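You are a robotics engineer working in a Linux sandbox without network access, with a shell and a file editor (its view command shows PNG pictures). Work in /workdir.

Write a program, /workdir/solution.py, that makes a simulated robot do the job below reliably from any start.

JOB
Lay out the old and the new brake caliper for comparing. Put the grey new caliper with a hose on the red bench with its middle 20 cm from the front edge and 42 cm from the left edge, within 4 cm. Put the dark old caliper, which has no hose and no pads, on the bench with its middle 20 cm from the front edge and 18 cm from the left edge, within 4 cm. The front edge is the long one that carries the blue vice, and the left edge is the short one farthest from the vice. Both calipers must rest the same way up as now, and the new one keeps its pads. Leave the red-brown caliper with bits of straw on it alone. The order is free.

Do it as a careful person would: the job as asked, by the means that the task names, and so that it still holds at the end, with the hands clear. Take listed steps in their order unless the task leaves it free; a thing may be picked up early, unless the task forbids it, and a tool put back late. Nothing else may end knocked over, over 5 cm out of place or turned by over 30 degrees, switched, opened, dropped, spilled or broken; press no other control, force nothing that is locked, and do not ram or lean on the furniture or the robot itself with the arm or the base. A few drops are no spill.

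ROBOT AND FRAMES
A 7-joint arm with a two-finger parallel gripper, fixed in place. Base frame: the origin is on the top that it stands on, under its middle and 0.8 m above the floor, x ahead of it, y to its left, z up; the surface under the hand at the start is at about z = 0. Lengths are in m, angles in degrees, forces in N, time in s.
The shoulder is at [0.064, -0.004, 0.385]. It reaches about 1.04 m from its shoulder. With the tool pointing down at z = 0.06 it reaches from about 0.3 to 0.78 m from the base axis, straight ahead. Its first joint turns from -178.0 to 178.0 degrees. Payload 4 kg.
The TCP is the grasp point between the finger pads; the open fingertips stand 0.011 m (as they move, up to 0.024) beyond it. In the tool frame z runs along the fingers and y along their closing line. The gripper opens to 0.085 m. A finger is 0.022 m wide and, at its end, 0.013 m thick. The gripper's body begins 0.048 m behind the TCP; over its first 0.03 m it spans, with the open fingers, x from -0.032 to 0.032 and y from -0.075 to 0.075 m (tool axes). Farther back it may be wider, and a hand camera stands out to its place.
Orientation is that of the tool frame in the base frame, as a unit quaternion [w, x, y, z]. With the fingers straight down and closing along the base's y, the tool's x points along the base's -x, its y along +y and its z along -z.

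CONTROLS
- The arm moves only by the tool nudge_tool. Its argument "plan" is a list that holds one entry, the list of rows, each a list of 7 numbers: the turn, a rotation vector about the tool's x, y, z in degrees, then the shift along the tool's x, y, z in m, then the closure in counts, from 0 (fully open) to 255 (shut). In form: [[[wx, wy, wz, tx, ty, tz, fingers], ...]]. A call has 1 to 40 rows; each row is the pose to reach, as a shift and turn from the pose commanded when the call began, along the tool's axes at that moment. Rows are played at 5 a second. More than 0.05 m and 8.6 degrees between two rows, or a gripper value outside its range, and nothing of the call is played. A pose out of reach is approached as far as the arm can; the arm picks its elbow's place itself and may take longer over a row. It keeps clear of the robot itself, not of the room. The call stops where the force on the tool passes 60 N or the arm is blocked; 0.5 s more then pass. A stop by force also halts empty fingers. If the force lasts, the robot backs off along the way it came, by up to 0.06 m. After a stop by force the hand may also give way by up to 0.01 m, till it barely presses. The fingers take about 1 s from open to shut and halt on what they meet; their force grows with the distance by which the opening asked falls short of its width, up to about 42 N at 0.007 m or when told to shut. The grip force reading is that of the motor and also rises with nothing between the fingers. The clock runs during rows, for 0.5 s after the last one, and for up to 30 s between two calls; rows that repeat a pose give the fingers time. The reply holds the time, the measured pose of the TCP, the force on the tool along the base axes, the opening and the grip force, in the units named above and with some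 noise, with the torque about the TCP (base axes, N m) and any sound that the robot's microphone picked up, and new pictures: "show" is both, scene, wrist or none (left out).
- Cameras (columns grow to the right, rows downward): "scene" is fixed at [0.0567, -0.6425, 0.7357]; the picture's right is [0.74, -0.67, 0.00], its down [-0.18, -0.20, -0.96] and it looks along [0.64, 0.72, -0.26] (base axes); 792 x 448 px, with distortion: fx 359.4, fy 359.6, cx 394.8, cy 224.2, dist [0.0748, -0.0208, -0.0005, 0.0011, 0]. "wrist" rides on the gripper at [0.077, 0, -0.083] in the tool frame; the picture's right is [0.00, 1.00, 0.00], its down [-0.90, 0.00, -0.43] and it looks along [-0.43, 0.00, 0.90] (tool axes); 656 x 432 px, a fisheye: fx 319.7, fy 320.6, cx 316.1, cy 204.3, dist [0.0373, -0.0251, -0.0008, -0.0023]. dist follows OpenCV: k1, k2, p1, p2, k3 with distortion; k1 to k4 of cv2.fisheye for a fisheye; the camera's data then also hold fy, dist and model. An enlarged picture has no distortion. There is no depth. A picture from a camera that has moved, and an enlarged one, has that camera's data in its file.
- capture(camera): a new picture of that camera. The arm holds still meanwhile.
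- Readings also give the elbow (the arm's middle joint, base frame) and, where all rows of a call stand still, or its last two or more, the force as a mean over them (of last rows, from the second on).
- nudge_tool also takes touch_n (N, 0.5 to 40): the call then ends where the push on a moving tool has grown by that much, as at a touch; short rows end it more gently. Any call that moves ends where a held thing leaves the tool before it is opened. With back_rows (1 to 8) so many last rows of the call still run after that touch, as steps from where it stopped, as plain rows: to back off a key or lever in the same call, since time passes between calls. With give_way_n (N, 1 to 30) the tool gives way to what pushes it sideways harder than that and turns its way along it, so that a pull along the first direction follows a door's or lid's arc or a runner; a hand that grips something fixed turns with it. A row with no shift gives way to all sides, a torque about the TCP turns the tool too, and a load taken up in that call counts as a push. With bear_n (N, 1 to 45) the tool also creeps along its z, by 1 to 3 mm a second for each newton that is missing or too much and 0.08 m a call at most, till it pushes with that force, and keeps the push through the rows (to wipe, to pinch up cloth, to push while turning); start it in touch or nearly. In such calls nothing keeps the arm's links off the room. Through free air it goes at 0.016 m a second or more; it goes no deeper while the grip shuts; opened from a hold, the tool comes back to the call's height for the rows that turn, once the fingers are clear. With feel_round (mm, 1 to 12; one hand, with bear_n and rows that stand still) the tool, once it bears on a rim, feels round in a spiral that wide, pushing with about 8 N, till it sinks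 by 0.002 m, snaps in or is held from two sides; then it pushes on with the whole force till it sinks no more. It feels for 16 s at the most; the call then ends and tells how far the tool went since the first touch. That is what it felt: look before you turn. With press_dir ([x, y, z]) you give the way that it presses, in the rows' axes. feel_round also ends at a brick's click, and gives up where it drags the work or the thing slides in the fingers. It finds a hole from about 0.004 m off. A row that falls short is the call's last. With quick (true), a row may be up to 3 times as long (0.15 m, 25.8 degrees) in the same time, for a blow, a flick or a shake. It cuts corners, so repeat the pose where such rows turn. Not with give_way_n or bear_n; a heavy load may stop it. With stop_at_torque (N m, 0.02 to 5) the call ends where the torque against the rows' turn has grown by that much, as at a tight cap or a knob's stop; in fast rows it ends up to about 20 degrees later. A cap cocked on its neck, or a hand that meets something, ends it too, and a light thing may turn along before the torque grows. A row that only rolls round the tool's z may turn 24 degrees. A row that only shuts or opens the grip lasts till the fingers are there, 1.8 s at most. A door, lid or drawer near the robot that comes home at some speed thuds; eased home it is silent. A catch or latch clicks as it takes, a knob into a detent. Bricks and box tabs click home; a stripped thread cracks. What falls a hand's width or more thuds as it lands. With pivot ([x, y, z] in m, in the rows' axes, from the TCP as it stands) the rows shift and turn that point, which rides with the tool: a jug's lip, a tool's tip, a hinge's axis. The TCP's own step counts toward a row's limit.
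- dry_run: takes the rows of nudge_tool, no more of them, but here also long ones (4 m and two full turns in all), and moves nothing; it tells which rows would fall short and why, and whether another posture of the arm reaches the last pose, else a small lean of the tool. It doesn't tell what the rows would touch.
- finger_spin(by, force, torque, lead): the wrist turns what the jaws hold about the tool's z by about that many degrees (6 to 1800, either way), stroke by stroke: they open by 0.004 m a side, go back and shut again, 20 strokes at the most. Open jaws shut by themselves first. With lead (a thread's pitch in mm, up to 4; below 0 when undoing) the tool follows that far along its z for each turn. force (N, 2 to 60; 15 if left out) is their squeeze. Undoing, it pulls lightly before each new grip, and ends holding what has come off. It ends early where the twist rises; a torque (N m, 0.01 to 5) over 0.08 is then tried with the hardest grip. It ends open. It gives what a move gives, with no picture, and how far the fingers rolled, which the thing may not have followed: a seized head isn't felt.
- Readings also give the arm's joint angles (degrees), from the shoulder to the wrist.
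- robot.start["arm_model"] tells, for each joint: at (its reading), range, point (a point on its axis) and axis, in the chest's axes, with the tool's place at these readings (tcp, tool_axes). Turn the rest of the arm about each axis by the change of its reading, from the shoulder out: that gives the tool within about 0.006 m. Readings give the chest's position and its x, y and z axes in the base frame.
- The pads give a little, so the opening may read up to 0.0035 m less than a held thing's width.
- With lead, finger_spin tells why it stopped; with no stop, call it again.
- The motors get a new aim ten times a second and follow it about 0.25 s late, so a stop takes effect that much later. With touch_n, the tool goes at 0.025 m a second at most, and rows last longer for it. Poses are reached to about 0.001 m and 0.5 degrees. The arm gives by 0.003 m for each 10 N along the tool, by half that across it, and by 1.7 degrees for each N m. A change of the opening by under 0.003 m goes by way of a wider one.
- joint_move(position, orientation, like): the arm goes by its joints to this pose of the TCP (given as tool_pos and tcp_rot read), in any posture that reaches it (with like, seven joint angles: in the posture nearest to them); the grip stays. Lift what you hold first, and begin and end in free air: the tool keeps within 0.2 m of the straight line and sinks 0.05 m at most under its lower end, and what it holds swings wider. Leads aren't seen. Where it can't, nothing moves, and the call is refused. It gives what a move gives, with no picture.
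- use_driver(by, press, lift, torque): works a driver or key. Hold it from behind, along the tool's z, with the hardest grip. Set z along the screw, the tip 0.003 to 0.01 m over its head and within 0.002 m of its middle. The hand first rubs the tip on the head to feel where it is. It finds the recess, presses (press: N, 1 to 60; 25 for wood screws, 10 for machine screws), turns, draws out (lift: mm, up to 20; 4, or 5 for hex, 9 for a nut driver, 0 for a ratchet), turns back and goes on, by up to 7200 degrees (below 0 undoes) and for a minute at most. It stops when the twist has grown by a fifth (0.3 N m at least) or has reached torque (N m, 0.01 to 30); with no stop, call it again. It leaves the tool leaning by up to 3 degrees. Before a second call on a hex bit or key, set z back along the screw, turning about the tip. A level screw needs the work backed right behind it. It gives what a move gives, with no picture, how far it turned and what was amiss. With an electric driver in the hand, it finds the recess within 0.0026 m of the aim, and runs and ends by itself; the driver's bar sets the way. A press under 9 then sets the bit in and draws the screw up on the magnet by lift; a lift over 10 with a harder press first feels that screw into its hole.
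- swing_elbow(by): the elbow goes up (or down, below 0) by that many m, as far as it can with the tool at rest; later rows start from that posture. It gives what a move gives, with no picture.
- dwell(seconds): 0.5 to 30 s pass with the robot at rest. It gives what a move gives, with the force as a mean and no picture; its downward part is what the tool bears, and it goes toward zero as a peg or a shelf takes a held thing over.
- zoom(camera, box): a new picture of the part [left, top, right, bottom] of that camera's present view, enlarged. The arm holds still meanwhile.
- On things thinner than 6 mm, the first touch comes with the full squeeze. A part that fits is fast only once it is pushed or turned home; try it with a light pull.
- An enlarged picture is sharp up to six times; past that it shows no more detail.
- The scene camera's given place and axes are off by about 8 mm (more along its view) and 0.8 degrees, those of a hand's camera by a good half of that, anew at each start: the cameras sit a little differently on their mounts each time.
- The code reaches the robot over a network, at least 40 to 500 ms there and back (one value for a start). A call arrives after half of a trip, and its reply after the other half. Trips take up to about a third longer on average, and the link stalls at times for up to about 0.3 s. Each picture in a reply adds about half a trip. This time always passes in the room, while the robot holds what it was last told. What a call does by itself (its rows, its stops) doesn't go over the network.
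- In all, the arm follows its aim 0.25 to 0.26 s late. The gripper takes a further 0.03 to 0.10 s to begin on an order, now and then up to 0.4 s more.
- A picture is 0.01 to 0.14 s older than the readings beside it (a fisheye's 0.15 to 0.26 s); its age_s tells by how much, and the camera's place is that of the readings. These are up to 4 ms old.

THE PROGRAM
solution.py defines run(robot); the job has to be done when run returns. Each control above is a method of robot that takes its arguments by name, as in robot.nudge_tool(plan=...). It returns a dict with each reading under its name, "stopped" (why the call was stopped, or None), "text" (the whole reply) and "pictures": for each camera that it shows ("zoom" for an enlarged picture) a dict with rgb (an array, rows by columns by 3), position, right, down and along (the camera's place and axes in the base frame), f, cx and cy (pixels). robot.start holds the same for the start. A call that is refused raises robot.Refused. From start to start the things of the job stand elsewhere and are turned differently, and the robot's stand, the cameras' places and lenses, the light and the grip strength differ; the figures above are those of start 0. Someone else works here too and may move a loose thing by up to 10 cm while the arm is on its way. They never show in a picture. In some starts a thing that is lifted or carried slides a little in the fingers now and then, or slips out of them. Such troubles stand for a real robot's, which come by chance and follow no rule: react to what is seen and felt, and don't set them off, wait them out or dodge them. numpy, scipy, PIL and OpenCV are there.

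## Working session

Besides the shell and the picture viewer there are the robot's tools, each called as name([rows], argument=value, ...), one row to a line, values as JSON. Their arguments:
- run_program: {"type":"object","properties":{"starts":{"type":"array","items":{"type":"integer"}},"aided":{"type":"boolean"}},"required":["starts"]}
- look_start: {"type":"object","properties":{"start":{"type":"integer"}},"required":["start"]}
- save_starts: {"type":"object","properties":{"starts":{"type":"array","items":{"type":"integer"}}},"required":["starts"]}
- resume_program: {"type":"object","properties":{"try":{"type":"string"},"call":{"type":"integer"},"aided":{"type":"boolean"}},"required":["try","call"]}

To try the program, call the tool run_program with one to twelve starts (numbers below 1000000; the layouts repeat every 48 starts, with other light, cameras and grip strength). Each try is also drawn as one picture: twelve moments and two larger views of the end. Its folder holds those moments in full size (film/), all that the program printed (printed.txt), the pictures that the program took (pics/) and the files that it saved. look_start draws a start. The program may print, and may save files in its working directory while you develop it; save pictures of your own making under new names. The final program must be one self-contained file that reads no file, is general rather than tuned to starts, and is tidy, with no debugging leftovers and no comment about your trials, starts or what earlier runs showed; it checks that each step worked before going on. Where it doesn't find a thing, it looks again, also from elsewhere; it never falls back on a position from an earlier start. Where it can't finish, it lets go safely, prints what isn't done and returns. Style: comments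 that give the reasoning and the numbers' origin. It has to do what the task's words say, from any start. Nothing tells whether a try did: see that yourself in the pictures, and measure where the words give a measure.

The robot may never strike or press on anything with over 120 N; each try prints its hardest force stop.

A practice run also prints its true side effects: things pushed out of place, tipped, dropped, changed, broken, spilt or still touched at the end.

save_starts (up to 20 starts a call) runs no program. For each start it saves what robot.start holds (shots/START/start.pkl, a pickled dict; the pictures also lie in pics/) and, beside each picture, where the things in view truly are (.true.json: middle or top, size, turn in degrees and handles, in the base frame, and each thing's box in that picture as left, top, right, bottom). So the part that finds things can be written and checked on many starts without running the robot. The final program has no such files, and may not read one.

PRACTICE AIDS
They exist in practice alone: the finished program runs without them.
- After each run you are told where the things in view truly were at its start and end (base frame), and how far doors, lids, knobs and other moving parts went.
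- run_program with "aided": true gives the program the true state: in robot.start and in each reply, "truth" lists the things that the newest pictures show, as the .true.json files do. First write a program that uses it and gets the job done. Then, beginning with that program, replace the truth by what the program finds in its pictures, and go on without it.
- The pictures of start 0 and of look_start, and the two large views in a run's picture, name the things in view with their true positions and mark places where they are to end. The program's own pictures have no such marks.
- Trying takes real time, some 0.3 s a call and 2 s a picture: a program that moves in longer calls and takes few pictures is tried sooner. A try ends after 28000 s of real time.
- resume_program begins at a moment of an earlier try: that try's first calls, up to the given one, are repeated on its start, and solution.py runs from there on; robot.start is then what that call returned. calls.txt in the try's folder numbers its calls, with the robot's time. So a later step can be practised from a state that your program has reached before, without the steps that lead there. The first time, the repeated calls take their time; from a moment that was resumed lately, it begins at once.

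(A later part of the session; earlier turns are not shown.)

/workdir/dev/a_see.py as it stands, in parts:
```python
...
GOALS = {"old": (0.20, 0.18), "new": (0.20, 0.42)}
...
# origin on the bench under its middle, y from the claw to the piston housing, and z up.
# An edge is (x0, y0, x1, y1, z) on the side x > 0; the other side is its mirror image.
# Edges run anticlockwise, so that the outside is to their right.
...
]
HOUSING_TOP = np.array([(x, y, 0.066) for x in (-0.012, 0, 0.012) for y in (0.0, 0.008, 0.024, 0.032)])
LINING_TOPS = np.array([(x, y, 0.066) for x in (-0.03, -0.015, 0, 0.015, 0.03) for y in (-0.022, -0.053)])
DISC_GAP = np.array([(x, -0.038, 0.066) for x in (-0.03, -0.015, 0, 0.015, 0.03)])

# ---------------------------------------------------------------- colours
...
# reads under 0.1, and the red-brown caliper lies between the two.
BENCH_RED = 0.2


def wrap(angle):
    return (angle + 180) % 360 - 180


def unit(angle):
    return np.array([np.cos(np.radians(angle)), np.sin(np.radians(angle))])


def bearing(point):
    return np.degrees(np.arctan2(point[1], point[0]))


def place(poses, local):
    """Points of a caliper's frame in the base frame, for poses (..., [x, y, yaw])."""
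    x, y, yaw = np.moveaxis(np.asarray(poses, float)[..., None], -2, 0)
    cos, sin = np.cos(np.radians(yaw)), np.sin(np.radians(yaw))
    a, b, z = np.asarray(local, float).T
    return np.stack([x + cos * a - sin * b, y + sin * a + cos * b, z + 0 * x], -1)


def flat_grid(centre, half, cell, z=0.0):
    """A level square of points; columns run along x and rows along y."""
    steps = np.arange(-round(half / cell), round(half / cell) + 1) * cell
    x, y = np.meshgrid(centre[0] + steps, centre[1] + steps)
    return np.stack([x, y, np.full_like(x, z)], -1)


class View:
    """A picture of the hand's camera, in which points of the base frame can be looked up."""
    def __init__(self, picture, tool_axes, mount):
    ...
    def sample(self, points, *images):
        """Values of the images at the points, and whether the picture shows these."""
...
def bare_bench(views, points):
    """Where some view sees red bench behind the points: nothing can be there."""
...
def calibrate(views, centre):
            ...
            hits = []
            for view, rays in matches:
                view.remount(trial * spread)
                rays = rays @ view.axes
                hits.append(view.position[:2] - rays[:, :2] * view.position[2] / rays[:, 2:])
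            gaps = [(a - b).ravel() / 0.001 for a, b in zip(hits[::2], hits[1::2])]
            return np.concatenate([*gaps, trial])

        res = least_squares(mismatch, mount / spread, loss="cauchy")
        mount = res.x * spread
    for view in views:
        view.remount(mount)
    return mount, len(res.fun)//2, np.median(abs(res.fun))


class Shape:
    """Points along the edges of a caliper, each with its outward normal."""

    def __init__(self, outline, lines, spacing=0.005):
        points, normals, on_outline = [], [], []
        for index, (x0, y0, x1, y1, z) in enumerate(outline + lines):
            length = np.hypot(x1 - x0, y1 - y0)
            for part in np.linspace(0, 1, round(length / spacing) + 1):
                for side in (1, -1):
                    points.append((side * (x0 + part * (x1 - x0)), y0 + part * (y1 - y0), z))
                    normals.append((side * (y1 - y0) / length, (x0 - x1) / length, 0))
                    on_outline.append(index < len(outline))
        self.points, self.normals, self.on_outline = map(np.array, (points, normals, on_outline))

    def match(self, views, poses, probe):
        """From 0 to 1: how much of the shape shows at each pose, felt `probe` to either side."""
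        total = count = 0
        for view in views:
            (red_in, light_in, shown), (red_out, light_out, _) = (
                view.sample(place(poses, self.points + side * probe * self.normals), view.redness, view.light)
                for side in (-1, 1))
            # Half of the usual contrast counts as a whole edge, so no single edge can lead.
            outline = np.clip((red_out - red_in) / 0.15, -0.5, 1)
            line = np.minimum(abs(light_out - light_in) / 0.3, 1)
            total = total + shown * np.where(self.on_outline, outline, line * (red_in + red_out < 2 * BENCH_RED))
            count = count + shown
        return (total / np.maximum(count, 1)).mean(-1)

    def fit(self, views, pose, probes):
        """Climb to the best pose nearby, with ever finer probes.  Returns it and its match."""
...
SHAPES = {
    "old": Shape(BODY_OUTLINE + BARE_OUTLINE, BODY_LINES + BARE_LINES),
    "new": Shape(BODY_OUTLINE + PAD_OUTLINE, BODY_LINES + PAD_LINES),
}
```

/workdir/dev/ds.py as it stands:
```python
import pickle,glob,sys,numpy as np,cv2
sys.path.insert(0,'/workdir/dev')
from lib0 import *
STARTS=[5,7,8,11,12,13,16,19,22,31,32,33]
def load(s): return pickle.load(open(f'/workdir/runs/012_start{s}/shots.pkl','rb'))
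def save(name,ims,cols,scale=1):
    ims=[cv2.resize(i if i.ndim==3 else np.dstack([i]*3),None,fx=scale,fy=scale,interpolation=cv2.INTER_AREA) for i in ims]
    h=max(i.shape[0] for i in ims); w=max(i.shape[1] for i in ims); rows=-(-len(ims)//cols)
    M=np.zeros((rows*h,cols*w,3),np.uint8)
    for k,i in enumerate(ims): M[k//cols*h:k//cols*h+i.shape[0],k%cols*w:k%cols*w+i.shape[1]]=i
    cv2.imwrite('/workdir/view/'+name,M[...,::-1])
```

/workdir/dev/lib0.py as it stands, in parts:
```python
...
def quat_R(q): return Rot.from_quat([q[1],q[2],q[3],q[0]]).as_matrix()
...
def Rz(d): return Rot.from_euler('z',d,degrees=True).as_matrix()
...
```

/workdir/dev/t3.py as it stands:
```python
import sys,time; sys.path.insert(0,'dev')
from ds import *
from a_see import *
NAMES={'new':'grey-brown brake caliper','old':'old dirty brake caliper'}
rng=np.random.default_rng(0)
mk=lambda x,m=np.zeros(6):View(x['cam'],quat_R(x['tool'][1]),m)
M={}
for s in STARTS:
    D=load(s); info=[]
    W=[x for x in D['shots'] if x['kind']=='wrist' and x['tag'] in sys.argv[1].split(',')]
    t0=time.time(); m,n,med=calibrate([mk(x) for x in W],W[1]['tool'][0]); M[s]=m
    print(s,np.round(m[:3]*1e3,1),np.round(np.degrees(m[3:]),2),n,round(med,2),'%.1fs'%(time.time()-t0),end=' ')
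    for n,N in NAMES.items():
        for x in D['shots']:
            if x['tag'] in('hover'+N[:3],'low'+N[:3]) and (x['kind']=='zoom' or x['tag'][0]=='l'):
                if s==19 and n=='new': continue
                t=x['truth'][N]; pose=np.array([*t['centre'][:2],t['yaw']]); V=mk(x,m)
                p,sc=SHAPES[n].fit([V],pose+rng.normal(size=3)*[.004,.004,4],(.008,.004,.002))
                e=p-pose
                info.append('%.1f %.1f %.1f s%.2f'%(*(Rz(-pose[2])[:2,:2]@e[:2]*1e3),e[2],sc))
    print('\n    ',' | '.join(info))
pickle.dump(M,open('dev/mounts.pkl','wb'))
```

```bash
cd /workdir && python3 - <<'E'
s=open('dev/a_see.py').read()
a=s.index('# An edge is'); b=s.index('HOUSING_TOP')
s=s[:a]+'''# An edge is (x0, y0, x1, y1, lowest z, highest z) on the side x > 0; the other side is
# its mirror image.  Outlines run anticlockwise, so the bench shows to their right.
BODY_OUTLINE = [
    (0.000, -0.079, 0.022, -0.079, 0.008, 0.020),  # claw, between its prongs
    (0.033, -0.085, 0.050, -0.085, 0.022, 0.044),  # prong
    (0.063, -0.072, 0.073, -0.072, 0.033, 0.041),  # ear
    (0.061, -0.052, 0.061, -0.022, 0.014, 0.018),  # bridge
    (0.063, -0.002, 0.063, 0.050, 0.031, 0.039),   # guide sleeve
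    (0.057, 0.056, 0.041, 0.056, 0.034, 0.040),    # its end
]
BODY_LINES = [
    (0.000, 0.015, 0.012, 0.015, 0.072, 0.072),    # step from the collar to the housing
    (0.018, 0.015, 0.028, 0.015, 0.064, 0.064),
]
BARE_OUTLINE = [
    (0.073, -0.063, 0.064, -0.063, 0.036, 0.041),  # inner face of the ear
    (0.061, -0.020, 0.061, -0.010, 0.014, 0.018),  # bridge, where a pad would cover it
]
BARE_LINES = [
    (0.000, -0.019, 0.018, -0.019, 0.057, 0.057),  # piston
    (0.032, -0.063, 0.054, -0.063, 0.054, 0.054),  # inner face of the prong
]
PAD_OUTLINE = [
    (0.066, -0.016, 0.080, -0.016, 0.040, 0.049),  # tips of the backing plates
    (0.080, -0.011, 0.068, -0.011, 0.044, 0.052),
    (0.080, -0.057, 0.064, -0.057, 0.044, 0.052),
]
PAD_LINES = [
    (0.000, -0.028, 0.036, -0.028, 0.066, 0.066),  # the linings' edges at the gap for the disc
    (0.000, -0.045, 0.036, -0.045, 0.066, 0.066),
]
'''+s[b:]
a=s.index('    def __init__(self, outline'); b=s.index('            # Half of the usual')
s=s[:a]+'''    def __init__(self, outline, lines, spacing=0.005):
        rows = []
        for index, (x0, y0, x1, y1, low, high) in enumerate(outline + lines):
            length = np.hypot(x1 - x0, y1 - y0)
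            for part in np.linspace(0, 1, round(length / spacing) + 1):
                for side in (1, -1):
                    rows.append((side * (x0 + part * (x1 - x0)), y0 + part * (y1 - y0), low, high,
                                 side * (y1 - y0) / length, (x0 - x1) / length, 0, index < len(outline)))
        rows = np.array(rows)
        self.points, self.high, self.normals, self.on_outline = rows[:, :3], rows[:, 3], rows[:, 4:7], rows[:, 7] > 0

    def match(self, views, poses, probe):
        """From 0 to 1: how much of the shape shows at each pose, felt `probe` to either side."""
        low = place(poses, self.points)
        normals = place(poses * [0, 0, 1], self.normals)
        total = count = 0
        for view in views:
            # A face turned to the camera ends at its lower edge, one turned away at its upper.
            points = low.copy()
            points[..., 2] = np.where((normals * (view.position - low)).sum(-1) > 0, low[..., 2], self.high)
            (red_in, light_in, shown), (red_out, light_out, _) = (
                view.sample(points + side * probe * normals, view.redness, view.light) for side in (-1, 1))
'''+s[b:]
open('dev/a_see.py','w').write(s)
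E
python3 dev/t3.py start,survey,corner
```

```text
5 [1.1 5.2 3.2] [ 0.14  0.21 -0.16] 928 0.29 0.7s 
     0.6 -0.0 -0.3 s0.92 | -1.3 0.8 -0.6 s0.89 | -0.9 -0.2 -0.6 s0.70 | -0.2 -2.4 0.0 s0.93 | -0.5 -0.2 -0.4 s0.97 | -0.0 -1.1 -0.5 s0.65
7 [-1.6 -1.4 -7.6] [-0.26  0.11 -0.02] 1138 0.27 0.6s 
     1.8 -0.5 0.5 s0.93 | -0.4 -0.3 0.1 s0.89 | -0.3 -1.0 0.4 s0.76 | 0.2 -1.4 -0.4 s0.93 | -0.2 0.3 -0.6 s0.97 | -0.2 -0.3 -1.1 s0.69
8 [-6.3  3.8  4.1] [ 0.03  0.06 -0.12] 936 0.32 0.6s 
     1.3 0.7 -0.4 s0.92 | -0.6 1.6 -0.6 s0.89 | -0.9 1.2 -0.6 s0.75 | 0.2 1.2 -0.2 s0.93 | 0.7 -1.1 -0.2 s0.89 | -0.4 -0.7 -0.5 s0.60
11 [ 2.   2.8 -4.2] [ 0.2  -0.45 -0.33] 832 0.28 0.6s 
     0.9 -0.1 0.5 s0.94 | -1.5 0.4 0.1 s0.90 | -1.2 0.1 0.4 s0.76 | -0.2 -2.5 -0.4 s0.95 | 0.0 -0.4 -0.6 s0.98 | -0.3 -1.1 -0.8 s0.63
12 [3.8 0.  0.8] [ 0.16 -0.05 -0.31] 882 0.24 0.6s 
     0.9 0.1 -0.5 s0.93 | -0.4 0.8 -0.7 s0.89 | -0.4 0.0 -0.5 s0.71 | 1.1 -0.5 0.0 s0.94 | -0.6 0.4 -0.0 s0.88 | -0.3 0.1 -0.0 s0.78
13 [0.5 4.2 2.6] [-0.14  0.16  0.53] 1040 0.27 0.6s 
     2.0 0.2 0.4 s0.93 | -0.6 1.2 0.1 s0.90 | -0.7 0.8 0.2 s0.72 | -1.1 -2.2 -0.2 s0.90 | -1.5 0.2 0.0 s0.92 | -1.3 -0.2 -0.1 s0.71
16 [ 1.   0.1 -6.9] [ 0.12 -0.12 -0.33] 840 0.27 0.6s 
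     0.8 -0.3 -0.4 s0.93 | -1.2 0.6 -0.7 s0.89 | -1.2 0.4 -0.6 s0.77 | 0.3 -0.6 0.2 s0.91 | -1.3 0.1 0.2 s0.87 | -1.0 0.2 0.1 s0.81
19 [ 3.9  1.1 -4.3] [-0.18  0.49 -0.18] 1067 0.22 0.6s 
     -0.1 -2.1 -0.5 s0.92 | -0.1 0.2 -0.4 s0.92 | 0.0 -0.1 -0.4 s0.66
22 [-2.  -0.3 11.2] [-0.34  0.23  0.33] 982 0.23 0.6s 
     1.4 -0.4 -0.4 s0.93 | -0.6 1.0 -0.7 s0.89 | -0.6 0.4 -0.5 s0.71 | 1.6 -0.8 0.2 s0.93 | 0.1 0.2 -0.0 s0.94 | 0.1 0.1 -0.1 s0.79
31 [  0.6  -0.2 -12.8] [0.28 0.23 0.06] 1242 0.31 0.6s 
     1.6 -0.2 0.6 s0.94 | -0.8 1.1 0.2 s0.90 | -1.0 0.8 0.3 s0.76 | -1.7 -1.8 0.7 s0.95 | -1.1 0.5 0.6 s0.98 | -1.1 0.1 0.2 s0.90
32 [ 0.  -1.6  1.3] [-0.45 -0.14  0.25] 1016 0.23 0.6s 
     1.6 -0.2 -0.5 s0.93 | -0.8 0.8 -0.9 s0.91 | -0.6 0.4 -0.6 s0.76 | 1.9 0.1 0.3 s0.95 | -0.3 0.8 0.1 s0.97 | 0.3 0.1 -0.2 s0.78
33 [-0.9 -1.3 -0.6] [-0.09 -0.32  0.22] 643 0.28 0.6s 
     1.6 -0.6 -0.6 s0.93 | -0.8 0.1 -0.9 s0.89 | -1.0 0.4 -0.7 s0.74 | -0.9 -0.1 -0.3 s0.89 | -1.3 2.0 -0.2 s0.91 | -1.2 1.3 -0.1 s0.75
```

```bash
cd /workdir && cat >> dev/a_see.py <<'E'


def disc(radius):
    return cv2.getStructuringElement(cv2.MORPH_ELLIPSE, (2 * radius + 1, 2 * radius + 1))


def identify(views, pose):
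    """Which caliper lies at the pose: "old", "new", or "red-brown"."""
    def typical(points, image):
        samples = [view.sample(place(pose, points), getattr(view, image)) for view in views]
        values = np.concatenate([value[shown] for value, shown in samples])
        return np.median(values) if len(values) else np.nan
    return typical(LINING_TOPS, "light") - typical(DISC_GAP, "light"), typical(HOUSING_TOP, "redness"), typical(LINING_TOPS, "redness")


def search(views, kind, centre, radius):
    """Poses near the centre at which the shape of that kind shows, the best first."""
    grid = flat_grid(centre, radius, 0.01, z=0.03)
    free = bare_bench(views, grid)
    shown = np.any([view.sample(grid)[0] for view in views], axis=0)
    # A caliper is solid for 3 cm round its middle, and has bench beside it within 10 cm.
    spots = grid[(cv2.erode(np.uint8(shown & ~free), disc(3)) & cv2.dilate(np.uint8(free), disc(10))) > 0]
    if not len(spots):
        return []
    yaws = np.arange(-180, 180, 15)
    scores = np.array([SHAPES[kind].match(views, np.c_[spots[:, :2], np.full(len(spots), yaw)], 0.008) for yaw in yaws])
    found = []
    for _ in range(8):
        turn, spot = np.unravel_index(scores.argmax(), scores.shape)
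        found.append(SHAPES[kind].fit(views, [*spots[spot, :2], yaws[turn]], (0.006, 0.003)))
        near = np.linalg.norm(spots - spots[spot], axis=1) < 0.04
        scores[np.ix_(abs(wrap(yaws - yaws[turn])) <= 30, near)] = -1
    return sorted(found, key=lambda fit: -fit[1])
E
cat > dev/t6.py <<'E'
import sys,time; sys.path.insert(0,'dev')
from ds import *
from a_see import *
NAMES={'new':'grey-brown brake caliper','old':'old dirty brake caliper'}
M=pickle.load(open('dev/mounts.pkl','rb'))
mk=lambda x,m=np.zeros(6):View(x['cam'],quat_R(x['tool'][1]),m)
for s in STARTS[::2]:
    D=load(s)
    X=[x for x in D['shots'] if x['tag']=='survey']; W=[mk(x,M[s]) for x in X]
    T={k:np.array([*X[-1]['truth'][N]['centre'][:2],X[-1]['truth'][N]['yaw']]) for k,N in NAMES.items()}
    T['red']=np.array([*(D['o']+Rz(D['rot'])@[.535,.68,0])[:2],D['rot']-101])
    for k in NAMES:
        t0=time.time(); F=search(W,k,(0,0),.85); out=''
        for p,sc in F[:4]:
            n=min(T,key=lambda n:np.linalg.norm(T[n][:2]-p[:2])); d=np.linalg.norm(T[n][:2]-p[:2])
            out+=' | %.2f %s %.0fmm %.0f° [%.2f %.2f %.2f]'%(sc,n if d<.06 else '-',d*1e3,wrap(p[2]-T[n][2]),*identify(W,p))
        print(s,k,'%.0fs'%(time.time()-t0),out)
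E
python3 dev/t6.py
```

```text
5 new 6s  | 0.77 new 2mm -1° [0.76 0.05 -0.01] | 0.66 old 3mm -0° [0.39 0.04 0.04] | 0.38 new 8mm 152° [0.02 0.01 0.07] | 0.37 old 24mm 88° [-0.15 0.04 0.03]
5 old 5s  | 0.86 old 2mm 0° [0.50 0.04 0.04] | 0.64 new 4mm -0° [0.79 0.05 -0.01] | 0.46 new 31mm -177° [-0.04 -0.02 0.03] | 0.45 old 26mm 177° [0.19 0.04 0.04]
8 new 6s  | 0.74 new 0mm -1° [0.69 0.00 -0.05] | 0.65 old 1mm -0° [0.17 -0.01 -0.00] | 0.42 old 25mm 87° [0.04 -0.01 -0.01] | 0.41 old 25mm -88° [-0.22 0.05 -0.01]
8 old 5s  | 0.86 old 1mm -0° [0.17 -0.01 -0.00] | 0.64 new 3mm -1° [0.72 -0.00 -0.06] | 0.53 old 24mm -174° [0.14 -0.01 -0.00] | 0.48 old 28mm 91° [-0.09 -0.01 0.00]
12 new 6s  | 0.73 new 1mm -1° [0.71 -0.00 -0.06] | 0.59 old 1mm -0° [-0.11 -0.01 -0.02] | 0.41 old 21mm 102° [0.15 -0.02 0.01] | 0.41 old 22mm -87° [0.01 -0.01 -0.02]
12 old 5s  | 0.86 old 1mm 0° [-0.10 -0.01 -0.02] | 0.63 new 3mm -1° [0.74 -0.01 -0.06] | 0.48 old 25mm -87° [-0.12 -0.02 -0.01] | 0.47 new 32mm -178° [-0.08 -0.07 -0.03]
16 new 6s  | 0.74 new 2mm -1° [0.71 0.01 -0.05] | 0.57 old 1mm 1° [-0.03 -0.00 -0.01] | 0.41 new 35mm -176° [0.18 -0.06 -0.02] | 0.41 old 24mm -86° [-0.12 -0.00 0.01]
16 old 5s  | 0.82 old 1mm 1° [-0.01 -0.00 -0.00] | 0.62 new 4mm -1° [0.73 0.00 -0.05] | 0.48 old 26mm -88° [-0.14 -0.01 -0.00] | 0.47 old 29mm -171° [0.02 -0.02 -0.00]
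22 new 6s  | 0.65 new 3mm -1° [0.69 0.01 -0.04] | 0.61 old 2mm -0° [-0.04 0.01 0.01] | 0.43 old 23mm 87° [0.22 0.01 0.01] | 0.41 - 376mm -80° [0.35 -0.04 -0.03]
22 old 5s  | 0.87 old 1mm -0° [-0.04 0.01 0.01] | 0.53 new 5mm -1° [0.72 0.01 -0.04] | 0.48 old 25mm 90° [0.19 0.02 0.01] | 0.46 old 26mm -88° [-0.07 -0.00 0.01]
32 new 5s  | 0.75 new 1mm -1° [0.70 0.00 -0.06] | 0.70 old 1mm 0° [0.57 -0.01 -0.00] | 0.43 new 51mm -165° [0.05 -0.04 -0.06] | 0.38 old 20mm 173° [0.30 -0.02 -0.01]
32 old 4s  | 0.87 old 1mm 0° [0.46 -0.01 -0.00] | 0.63 new 3mm -1° [0.80 0.00 -0.06] | 0.48 new 32mm -178° [0.03 -0.06 -0.02] | 0.44 old 24mm 176° [0.39 -0.01 -0.01]
```

```bash
cd /workdir && cat dev/exp7.py; cat runs/011_start0/printed.txt | cut -c1-170 | head -40; python3 -c "
import pickle,numpy as np
for s in range(0,40,3):
    d=pickle.load(open(f'shots/{s}/start.pkl','rb')); p=d['tool_pos']
    print(s,p,d['tcp_rot'],d['joint angles'][6],round(180-np.degrees(np.arctan2(p[1],p[0]))))
"
```

```text
def run(robot):
    a=Arm(robot); T=truth(robot.start); NEW='grey-brown brake caliper'; OLD='old dirty brake caliper'
    # bench frame from the new caliper's start pose (practice only)
    n=T[NEW]; rot=round((n['yaw']+110.4)/45)*45; o=np.array(n['centre'])*[1,1,0]-Rz(rot)@[.4545,.534,0]
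    B=lambda x,y:o+Rz(rot)@[x,y,0]
    seen={}
    def note(rep,tag):
        for k,t in truth(rep).items():
            if 'size' in t and 'centre' in t and 'pad' not in k:
                if k in seen and np.linalg.norm(np.subtract(seen[k]['centre'],t['centre']))>0.004:
                    f=lambda t:(np.round(Rz(-rot)@(np.array(t['centre'])-o),3).tolist(),wrap(t['yaw']-rot),t['tilt'])
                    print('MOVED',tag,'t',a.last['time'],k,f(seen[k]),f(t))
                seen[k]=t
    note(robot.start,'start')
    for N,goal in ((OLD,B(.05,.57)),(NEW,B(.05,.33))):
      for attempt in range(4):
        t=seen[N]; c=np.array(t['centre'])*[1,1,0]; th=t['yaw']
        if np.linalg.norm(c-goal)<.012: break
        G=lambda y,z,x=0:c+Rz(th)@[x,y,z]
        psi=th+90
        if N==OLD and abs(j7_at(a,c,psi))>125: psi+=180
        a.go([*a.p[:2],max(a.p[2],.3)])
        note(travel(a,G(0,.30),psi,show='both'),'over')
        if np.linalg.norm(np.array(seen[N]['centre'])[:2]-c[:2])>.004: continue
        note(a.go(G(0,.12),grip=cnt(.076),show='wrist'),'low')
        if np.linalg.norm(np.array(seen[N]['centre'])[:2]-c[:2])>.004: continue
        a.go(G(.032,.09))
        note(a.go(G(.032,.05),touch_n=6,step=.01,show='wrist'),'seat')
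        if np.linalg.norm(np.array(seen[N]['centre'])[:2]-c[:2])>.004: a.go(a.p+[0,0,.2]); continue
        def upd(tag):
            t=truth(a.last)[N]; seen[N]=t; note(a.last,tag); c=np.array(t['centre']); th=t['yaw']; l=a.last
            print(N[:3],tag,'tcp',np.round(1000*Rz(-th)@(np.array(l['tool_pos'])-[c[0],c[1],0])).tolist(),'dyaw %.0f'%((yaw_of(quat_R(l['tcp_rot']))-th)%180-90),'tilt',t['tilt'],'F',np.round(Rz(-th)@l['ft_force']).tolist(),'Tz',l['ft_torque'][2],'w',l['width'],l['gripper_force'],'j7',l['joint angles'][6])
        a.go(a.p-[0,0,.007],grip=cnt(.056),hold=5,show='wrist'); upd('shut')
        way=[(goal,0)]
        if N==NEW: way=[(c+Rz(rot)@[-.05,-.015,0],0),(B(.24,.50),0),(goal,20)]
        z=a.p[2]
        for q,turn in way:
            th2=th+turn; p=q+Rz(th2)@[0,.029,z]
            a.go(p,down(psi+turn),step=.008,ang=2,hold=1,show='wrist'); upd('drag')
        a.go(a.p,grip=cnt(.076),hold=4); note(a.go(a.p+[0,0,.24],show='both'),'up')
        print('miss',np.round(1000*(np.array(seen[N]['centre'])-goal))[:2])
STOP stopped in row 4: the force on the tool changed by as much as was asked; the commanded pose now lies on the row's line, as far along as the tool got
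old shut tcp [-1.0, 32.0, 66.0] dyaw 0 tilt 0 F [-5.0, 4.0, 18.0] Tz 0.21 w 0.0615 24.8 j7 -6.1
old drag tcp [0.0, 31.0, 66.0] dyaw 0 tilt 0 F [-7.0, -7.0, 18.0] Tz -0.15 w 0.0611 23.5 j7 -15.6
miss [12. -3.]
STOP stopped in row 4: the force on the tool changed by as much as was asked; the commanded pose now lies on the row's line, as far along as the tool got
old shut tcp [-0.0, 31.0, 66.0] dyaw -0 tilt 0 F [-7.0, 4.0, 21.0] Tz 0.01 w 0.0614 24.7 j7 -15.9
old drag tcp [-0.0, 31.0, 66.0] dyaw -0 tilt 0 F [-9.0, -6.0, 17.0] Tz -0.1 w 0.0614 25.1 j7 -16.2
miss [12. -3.]
STOP stopped in row 4: the force on the tool changed by as much as was asked; the commanded pose now lies on the row's line, as far along as the tool got
old shut tcp [0.0, 32.0, 66.0] dyaw -0 tilt 0 F [-1.0, 2.0, 18.0] Tz -0.19 w 0.0611 24.6 j7 -16.5
old drag tcp [0.0, 32.0, 66.0] dyaw -0 tilt 0 F [-4.0, -6.0, 15.0] Tz -0.16 w 0.0611 24.6 j7 -16.5
miss [12. -3.]
STOP stopped in row 4: the force on the tool changed by as much as was asked; the commanded pose now lies on the row's line, as far along as the tool got
old shut tcp [1.0, 30.0, 66.0] dyaw -0 tilt 0 F [-4.0, 3.0, 19.0] Tz -0.19 w 0.0612 24.3 j7 -16.8
old drag tcp [1.0, 30.0, 66.0] dyaw -0 tilt 0 F [-6.0, -10.0, 17.0] Tz 0.02 w 0.0612 23.7 j7 -17.1
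miss [12. -3.]
STOP stopped in row 4: the force on the tool changed by as much as was asked; the commanded pose now lies on the row's line, as far along as the tool got
gre shut tcp [-0.0, 33.0, 66.0] dyaw 0 tilt 0 F [9.0, -4.0, 17.0] Tz -0.23 w 0.0618 25.0 j7 115.4
gre drag tcp [1.0, 30.0, 69.0] dyaw 0 tilt 0 F [-8.0, 11.0, 12.0] Tz -0.25 w 0.0586 17.7 j7 112.5
gre drag tcp [0.0, 27.0, 69.0] dyaw -0 tilt 0 F [-6.0, 12.0, 16.0] Tz -0.26 w 0.0585 12.0 j7 101.6
gre drag tcp [1.0, 27.0, 69.0] dyaw -0 tilt 0 F [-9.0, 8.0, 16.0] Tz -0.3 w 0.0586 14.0 j7 99.6
miss [11.  2.]
0 [0.3251, 0.3659, 0.2516] [0.0, 0.0, 1.0, 0.0] 120.7 132
3 [0.2349, 0.4813, 0.3326] [0.0, 0.0, 1.0, 0.0] 115.3 116
6 [0.3998, 0.295, 0.2784] [0.0, 0.0, 1.0, 0.0] 134.1 144
9 [0.1398, 0.438, 0.3536] [0.0, 0.0, 1.0, 0.0] 98.0 108
12 [0.4797, 0.2309, 0.2891] [0.0, 0.0, 1.0, 0.0] 137.0 154
15 [0.2761, 0.4105, 0.3348] [0.0, 0.0, 1.0, 0.0] 115.3 124
18 [0.4823, 0.2499, 0.3588] [0.0, 0.0, 1.0, 0.0] 140.7 153
21 [0.2452, 0.4805, 0.3198] [0.0, 0.0, 1.0, 0.0] 116.5 117
24 [0.0435, 0.4288, 0.3478] [0.0, 0.0, 1.0, 0.0] 86.1 96
27 [0.453, 0.3005, 0.2569] [0.0, 0.0, 1.0, 0.0] 135.5 146
30 [0.2316, 0.4731, 0.2979] [0.0, 0.0, 1.0, 0.0] 107.0 116
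33 [0.5299, -0.121, 0.3404] [0.0, 0.0, 1.0, 0.0] -144.0 193
36 [0.3659, 0.4253, 0.2873] [0.0, 0.0, 1.0, 0.0] 122.3 131
39 [0.1122, 0.4458, 0.2877] [0.0, 0.0, 1.0, 0.0] 92.5 104
```

```bash
cd /workdir && python3 - <<'E'
s=open('dev/a_see.py').read()
s=s[:s.index('def identify(')]
s=s.replace('''    return mount, len(res.fun)//2, np.median(abs(res.fun))''','''    return mount''').replace('''        res = least_squares(mismatch, mount / spread, loss="cauchy")
        mount = res.x * spread''','''        mount = least_squares(mismatch, mount / spread, loss="cauchy").x * spread''')
s+='''PLATE_TIPS = Shape(PAD_OUTLINE[:2], [])


def identify(views, pose):
    """Which caliper lies at the pose: "old", "new" or "red-brown"."""
    samples = [view.sample(place(pose, HOUSING_TOP), view.redness) for view in views]
    redness = np.concatenate([value[shown] for value, shown in samples])
    if not len(redness) or np.median(redness) > IRON_RED:
        return "red-brown"
    return "new" if PLATE_TIPS.match(views, pose[None], 0.003)[0] > 0.3 else "old"


def search(views, bench, kind, centre, radius):
    """Poses near the centre at which a caliper of that kind shows, the best first."""
    grid = flat_grid(centre, radius, 0.01, z=0.03)
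    free = bare_bench(views, grid)
    shown = np.any([view.sample(grid)[0] for view in views], axis=0)
    # A caliper is solid for 3 cm round its middle, and has bench beside it within 10 cm.
    likely = cv2.erode(np.uint8(shown & ~free), disc(3)) & cv2.dilate(np.uint8(free), disc(10))
    spots = grid[(likely > 0) & bench.holds(grid)][:, :2]
    if not len(spots):
        return []
    yaws = np.arange(-180, 180, 15)
    scores = np.array([SHAPES[kind].match(views, np.c_[spots, np.full(len(spots), yaw)], 0.008) for yaw in yaws])
    fits = []
    for _ in range(8):
        turn, spot = np.unravel_index(scores.argmax(), scores.shape)
        fits.append(SHAPES[kind].fit(views, [*spots[spot], yaws[turn]], (0.006, 0.003)))
        near = np.linalg.norm(spots - spots[spot], axis=1) < 0.04
        scores[np.ix_(abs(wrap(yaws - yaws[turn])) <= 30, near)] = -1
    fits.sort(key=lambda fit: -fit[1])
    return [pose for pose, score in fits if score > 0.35 and identify(views, pose) == kind]


class Bench:
    """The rectangle round the red top, as far as the views show it."""

    def __init__(self, views):
        cell = 0.005
        grid = flat_grid((0, 0), 1.4, cell)
        # Opening drops cords and other thin red things; the top is the largest patch left.
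        red = cv2.morphologyEx(np.uint8(bare_bench(views, grid)), cv2.MORPH_OPEN, disc(2))
        _, labels, stats, _ = cv2.connectedComponentsWithStats(red)
        areas = stats[1:, cv2.CC_STAT_AREA] * cell ** 2
        if not len(areas) or areas.max() < 0.2:
            raise Trouble("the red bench is not in view")
        top = np.uint8(labels == 1 + areas.argmax())
        rim = grid[top > cv2.erode(top, disc(1))][:, :2]

        def straightness(angle):
            # Seen along a straight edge, the rim's points pile up.
            piles = [np.histogram(rim @ unit(angle + side), np.arange(-2, 2, cell))[0] for side in (0, 90)]
            return sum((np.convolve(pile, [1, 2, 1]) ** 2).sum() for pile in piles)

        angle = max(np.arange(0, 90, 0.2), key=straightness)
        self.outward = np.array([unit(angle + side) for side in (0, 90, 180, 270)])
        # An edge lies where the top is still 15 cm broad: a stray patch is narrower.
        self.edges = np.zeros(4)
        for side, outward in enumerate(self.outward):
            offsets = np.sort(grid[top > 0][:, :2] @ outward)[::-1]
            many = round(0.15 * 0.02 / cell ** 2)
            self.edges[side] = offsets[np.argmax(offsets[:-many] - offsets[many:] < 0.02)]
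        first_long = int(self.edges[0] + self.edges[2] > self.edges[1] + self.edges[3])
        self.long_sides, self.short_sides = [first_long, first_long + 2], [1 - first_long, 3 - first_long]

    def inside(self, points):
        """How far the points lie inside each of the four edges."""
        return self.edges - points[..., :2] @ self.outward.T

    def holds(self, points):
        return (self.inside(points) > 0).all(-1)

    def find_vice(self, view):
        """The largest patch of strong blue that stands at a long edge, or None."""
        cell = 0.01
        grid = flat_grid((0, 0), 1.6, cell, z=0.08)  # about the middle of a vice's height
        blueness, shown = view.sample(grid, view.blueness)
        inside = self.inside(grid)
        at_edge = (abs(inside[..., self.long_sides]).min(-1) < 0.15) & (inside.min(-1) > -0.3)
        # Blue paint reads over 0.4, steel and blue-grey under 0.3.  Opening drops thin
        # things such as clamps and shelf posts.
        blue = cv2.morphologyEx(np.uint8(shown & at_edge & (blueness > 0.35)), cv2.MORPH_OPEN, disc(2))
        _, labels, stats, _ = cv2.connectedComponentsWithStats(blue)
        areas = stats[1:, cv2.CC_STAT_AREA] * cell ** 2
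        self.debug = np.sort(areas)[::-1][:3]
        if not len(areas) or areas.max() < 0.008:
            return None
        return grid[labels == 1 + areas.argmax()][:, :2].mean(0)

    def goals(self, vice):
        """Front is the long edge at the vice, left the short edge farthest from it."""
        inside = self.inside(vice)
        sides = [min(self.long_sides, key=lambda side: abs(inside[side])),
                 max(self.short_sides, key=lambda side: inside[side])]
        return {kind: (self.edges[sides] - margins) @ self.outward[sides] for kind, margins in GOALS.items()}
'''
s=s.replace('''BENCH_RED = 0.2
''','''BENCH_RED = 0.2
IRON_RED = 0.11


class Trouble(Exception):
    """A step did not work out."""
''')
open('dev/a_see.py','w').write(s)
E
cat > dev/t7.py <<'E'
import sys,time; sys.path.insert(0,'dev')
from ds import *
from a_see import *
NAMES={'new':'grey-brown brake caliper','old':'old dirty brake caliper'}
M=pickle.load(open('dev/mounts.pkl','rb'))
mk=lambda x,m=np.zeros(6):View(x['cam'],quat_R(x['tool'][1]),m)
for s in STARTS:
    D=load(s); loc=lambda p:np.round((Rz(-D['rot'])@(np.r_[p,0]-D['o']))[:2],3)
    W=[mk(x) for x in D['shots'] if x['tag']=='survey']
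    t0=time.time(); b0=Bench(W); t1=time.time()-t0
    F=[mk(x) for x in D['shots'] if x['tag']=='far'][0]
    v=Bench(W+[F]).find_vice(F) ; b=Bench(W+[F]); b.find_vice(F)
    W2=[mk(x,M[s]) for x in D['shots'] if x['tag'] in('survey','far','corner')]
    b2=Bench(W2); g=b2.goals((D['o']+Rz(D['rot'])@[-.1,-.9,0])[:2])
    size=lambda b:np.round([b.edges[b.short_sides].sum(),b.edges[b.long_sides].sum()],2)
    print(s,'%.1fs'%t1,size(b0),size(b2),'ang %.1f'%((bearing(b2.outward[0])-D['rot']+45)%90-45),'vice',None if v is None else loc(v),b.debug,loc(g['old']),loc(g['new']),end=' ')
    for x in D['shots']:
        if x['kind']=='zoom' and s!=19:
            V=mk(x,M[s]); k='old' if 'old' in x['tag'] else 'new'; t=x['truth'][NAMES[k]]; p=np.array([*t['centre'][:2],t['yaw']])
            print(k,'%.2f %.2f'%(np.median(V.sample(place(p,HOUSING_TOP),V.redness)[0]),PLATE_TIPS.match([V],p[None],.003)[0]),end=' ')
    p,sc=SHAPES['new'].fit([V],np.array([*(D['o']+Rz(D['rot'])@[.535,.68,0])[:2],D['rot']-101]),(.008,.004,.002))
    print('red %.2f s%.2f'%(np.median(V.sample(place(p,HOUSING_TOP),V.redness)[0]),sc))
E
python3 dev/t7.py
```

```text
5 0.3s [1.15 0.66] [1.61 0.9 ] ang -14.0 vice None [] [0.057 0.623] [-0.001  0.39 ] old 0.03 -0.01 old 0.04 -0.05 new 0.05 0.87 new 0.05 0.86 red 0.13 s0.57
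7 0.2s [1.14 0.63] [1.25 0.65] ang 0.2 vice None [] [0.053 0.565] [0.054 0.325] old -0.01 -0.05 old -0.00 0.01 new 0.00 0.83 new 0.01 0.88 red 0.10 s0.59
8 0.2s [1.13 0.65] [1.81 0.66] ang 0.0 vice [-0.063 -0.797] [0.0286] [0.049 0.567] [0.049 0.327] old -0.01 0.01 old -0.01 -0.10 new 0.00 0.81 new 0.01 0.70 red 0.10 s0.56
11 0.2s [1.21 0.63] [1.31 0.66] ang 0.2 vice None [] [0.053 0.569] [0.054 0.329] old -0.01 -0.10 old -0.01 -0.06 new -0.00 0.86 new 0.00 0.91 red 0.09 s0.58
12 0.2s [1.12 0.64] [1.81 0.71] ang -3.2 vice None [0.0044] [0.048 0.586] [0.035 0.347] old -0.01 -0.00 old -0.01 0.01 new -0.01 0.83 new 0.00 0.74 red 0.09 s0.55
13 0.2s [1.19 0.65] [1.24 0.65] ang 0.2 vice None [] [0.053 0.565] [0.054 0.325] old -0.01 0.01 old 0.00 0.03 new 0.01 0.81 new 0.01 0.85 red 0.10 s0.55
16 0.2s [1.1  0.62] [1.8  0.67] ang -0.8 vice None [0.0062] [0.051 0.572] [0.048 0.332] old -0.00 -0.15 old 0.00 0.02 new 0.01 0.83 new 0.01 0.83 red 0.10 s0.57
19 0.2s [1.18 0.64] [1.24 0.66] ang 0.2 vice None [] [0.053 0.569] [0.054 0.329] red 0.00 s0.00
22 0.2s [1.02 0.66] [1.59 0.66] ang 0.0 vice [-0.061 -0.807] [0.027  0.0041] [0.052 0.567] [0.052 0.327] old 0.01 -0.13 old 0.01 0.01 new 0.02 0.82 new 0.02 0.75 red 0.11 s0.54
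31 0.2s [1.13 0.62] [1.24 0.66] ang 0.2 vice None [0.0036] [0.053 0.565] [0.054 0.325] old -0.02 0.10 old -0.01 -0.02 new -0.01 0.86 new 0.00 0.88 red 0.09 s0.60
32 0.2s [1.2  0.64] [1.79 0.67] ang -0.2 vice [-0.069 -0.78 ] [0.0286] [0.051 0.567] [0.051 0.327] old -0.01 -0.05 old -0.01 0.08 new -0.00 0.81 new -0.00 0.77 red 0.09 s0.58
33 0.2s [1.15 0.64] [1.81 0.74] ang 0.0 vice [-0.033 -0.743] [0.0089] [0.052 0.567] [0.052 0.327] old 0.01 0.08 old 0.02 -0.06 new 0.02 0.80 new 0.03 0.89 red 0.11 s0.56
```

```bash
cd /workdir && cat > dev/t8.py <<'E'
import sys,time; sys.path.insert(0,'dev')
from ds import *
from a_see import *
M=pickle.load(open('dev/mounts.pkl','rb'))
mk=lambda x,m=np.zeros(6):View(x['cam'],quat_R(x['tool'][1]),m)
ims=[]
for s in (5,12,33,8):
    D=load(s)
    W2=[mk(x,M[s]) for x in D['shots'] if x['tag'] in('survey','far','corner')]
    g=flat_grid((0,0),1.4,.007); g=g@Rz(D['rot']).T+D['o']
    a=bare_bench(W2[:4]+W2[5:],g); b=bare_bench(W2[4:5],g)
    ims.append(np.uint8(np.dstack([a,b,a&b])*255)[::-1])
save('a.png',ims,4,1)
E
python3 dev/t8.py
```

```text
(no output)
```

View /workdir/view/a.png

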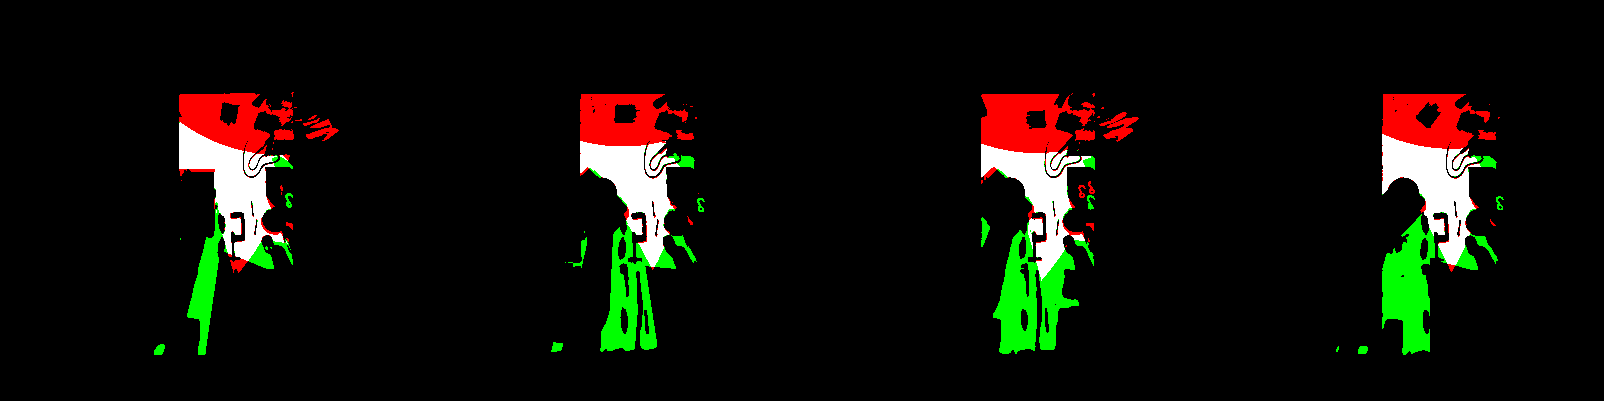

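```bash
cd /workdir && python3 - <<'E'
s=open('dev/a_see.py').read()
s=s.replace('''        rim = grid[top > cv2.erode(top, disc(1))][:, :2]
''','''        # Only the outer rim within reach gives the angle: the rest borders on what hides the top.
        hull = cv2.fillConvexPoly(np.zeros_like(top), cv2.convexHull(cv2.findNonZero(top)), 1)
        rim = grid[(top > cv2.erode(top, disc(1))) & (hull > cv2.erode(hull, disc(3)))][:, :2]
        rim = rim[np.linalg.norm(rim, axis=1) < 0.9]
''')
a=s.index('def identify('); b=s.index('def search(')
s=s[:a]+'''def identify(views, pose):
    """Which caliper lies at the pose: "old", "new" or "red-brown"."""
    def redness(part):
        samples = [view.sample(place(pose, part), view.redness) for view in views]
        values = np.concatenate([value[shown] for value, shown in samples])
        return np.median(values) if len(values) else np.nan

    if PLATE_TIPS.match(views, pose[None], 0.003)[0] < 0.35:  # about 0.8 with pads, 0 without
        return "old"
    # Against its own pads, which cancels the camera's colour cast, the grey housing is
    # redder by about 0.05 and the red-brown one by about 0.15.
    return "new" if redness(HOUSING_TOP) - redness(LINING_TOPS) < 0.10 else "red-brown"


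'''+s[b:]
s=s.replace('IRON_RED = 0.11\n','').replace('''DISC_GAP = np.array([(x, -0.038, 0.066) for x in (-0.03, -0.015, 0, 0.015, 0.03)])\n''','')
s=s.replace('.min(-1) < 0.15) & (inside','.min(-1) < 0.2) & (inside')
open('dev/a_see.py','w').write(s)
s=open('dev/t7.py').read()
s=s.replace("np.median(V.sample(place(p,HOUSING_TOP),V.redness)[0])","np.median(V.sample(place(p,HOUSING_TOP),V.redness)[0])-np.median(V.sample(place(p,LINING_TOPS),V.redness)[0])")
s=s.replace("s%.2f'%(np","s%.2f %s'%(np").replace(",sc))",",sc,identify([V],p)))")
open('dev/t7.py','w').write(s)
E
python3 dev/t7.py | cut -c1-220
cat > dev/t9.py <<'E'
import sys,time; sys.path.insert(0,'dev')
from ds import *
from a_see import *
M=pickle.load(open('dev/mounts.pkl','rb'))
mk=lambda x,m=np.zeros(6):View(x['cam'],quat_R(x['tool'][1]),m)
s=22; D=load(s); X=[x for x in D['shots'] if x['tag']=='hovergre' and x['kind']=='wrist']
t=X[0]['truth']['grey-brown brake caliper']; pose=np.array([*t['centre'][:2],t['yaw']]); ims=[]
for z in (.06,.08,.10,.12,.14,.16):
    g=np.arange(-.2,.2,.001); A,B=np.meshgrid(g,.1-g); P=place(pose,np.stack([A,B,A*0+z],-1).reshape(-1,3)).reshape(400,400,3)
    L=[]
    for x in X:
        V=mk(x,M[s]); L.append(V.sample(P,x['cam']['rgb'].mean(-1).astype(np.float32))[0])
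    im=np.uint8(np.dstack([L[0],L[1],L[1]]))
    im[::50,::3]=(0,255,0); im[::3,::50]=(0,255,0); ims.append(im)
save('a.png',ims,3,1.25)
E
python3 dev/t9.py
```

```text
5 0.3s [1.15 0.66] [1.58 0.66] ang 0.0 vice [-0.066 -0.81 ] [0.0244] [0.05 0.57] [0.05 0.33] old 0.01 -0.01 old -0.01 -0.05 new 0.06 0.87 new 0.06 0.86 red 0.15 s0.57 red-brown
7 0.2s [1.14 0.63] [1.25 0.65] ang 0.2 vice None [] [0.053 0.565] [0.054 0.325] old 0.00 -0.05 old -0.01 0.01 new 0.06 0.83 new 0.06 0.88 red 0.16 s0.59 red-brown
8 0.2s [1.13 0.65] [1.81 0.67] ang -0.2 vice [-0.061 -0.794] [0.0296] [0.052 0.568] [0.052 0.328] old 0.02 0.01 old 0.02 -0.10 new 0.06 0.81 new 0.06 0.70 red 0.16 s0.56 red-brown
11 0.2s [1.21 0.64] [1.31 0.66] ang 0.2 vice [-0.051 -0.745] [0.0217] [0.053 0.569] [0.054 0.329] old 0.01 -0.10 old -0.01 -0.06 new 0.06 0.86 new 0.06 0.91 red 0.15 s0.58 red-brown
12 0.2s [1.12 0.65] [1.8  0.66] ang -0.2 vice [-0.049 -0.805] [0.013  0.0044] [0.052 0.568] [0.051 0.328] old 0.01 -0.00 old 0.01 0.01 new 0.05 0.83 new 0.06 0.74 red 0.16 s0.55 red-brown
13 0.2s [1.16 0.64] [1.24 0.65] ang 0.2 vice None [] [0.053 0.565] [0.054 0.325] old 0.00 0.01 old -0.00 0.03 new 0.06 0.81 new 0.06 0.85 red 0.15 s0.55 red-brown
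16 0.2s [1.1  0.62] [1.8  0.66] ang -0.2 vice [-0.039 -0.733] [0.0099] [0.052 0.568] [0.051 0.328] old 0.01 -0.15 old 0.02 0.02 new 0.06 0.83 new 0.06 0.83 red 0.16 s0.57 red-brown
19 0.2s [1.16 0.65] [1.24 0.66] ang 0.2 vice None [] [0.053 0.569] [0.054 0.329] red 0.00 s0.00 old
22 0.2s [1.02 0.66] [1.59 0.66] ang 0.0 vice [-0.06  -0.806] [0.0273 0.0041] [0.052 0.567] [0.052 0.327] old 0.02 -0.13 old 0.01 0.01 new 0.06 0.82 new 0.06 0.75 red 0.15 s0.54 red-brown
31 0.2s [1.13 0.62] [1.24 0.66] ang 0.2 vice None [0.0036] [0.053 0.565] [0.054 0.325] old -0.00 0.10 old 0.03 -0.02 new 0.06 0.86 new 0.06 0.88 red 0.16 s0.60 red-brown
32 0.2s [1.2  0.64] [1.79 0.67] ang -0.2 vice [-0.067 -0.777] [0.0295] [0.051 0.567] [0.051 0.327] old 0.01 -0.05 old -0.01 0.08 new 0.06 0.81 new 0.06 0.77 red 0.16 s0.58 red-brown
33 0.2s [1.15 0.64] [1.81 0.74] ang -0.2 vice [-0.021 -0.72 ] [0.0139] [0.051 0.568] [0.051 0.328] old 0.01 0.08 old -0.00 -0.06 new 0.05 0.80 new 0.06 0.89 red 0.15 s0.56 red-brown
```

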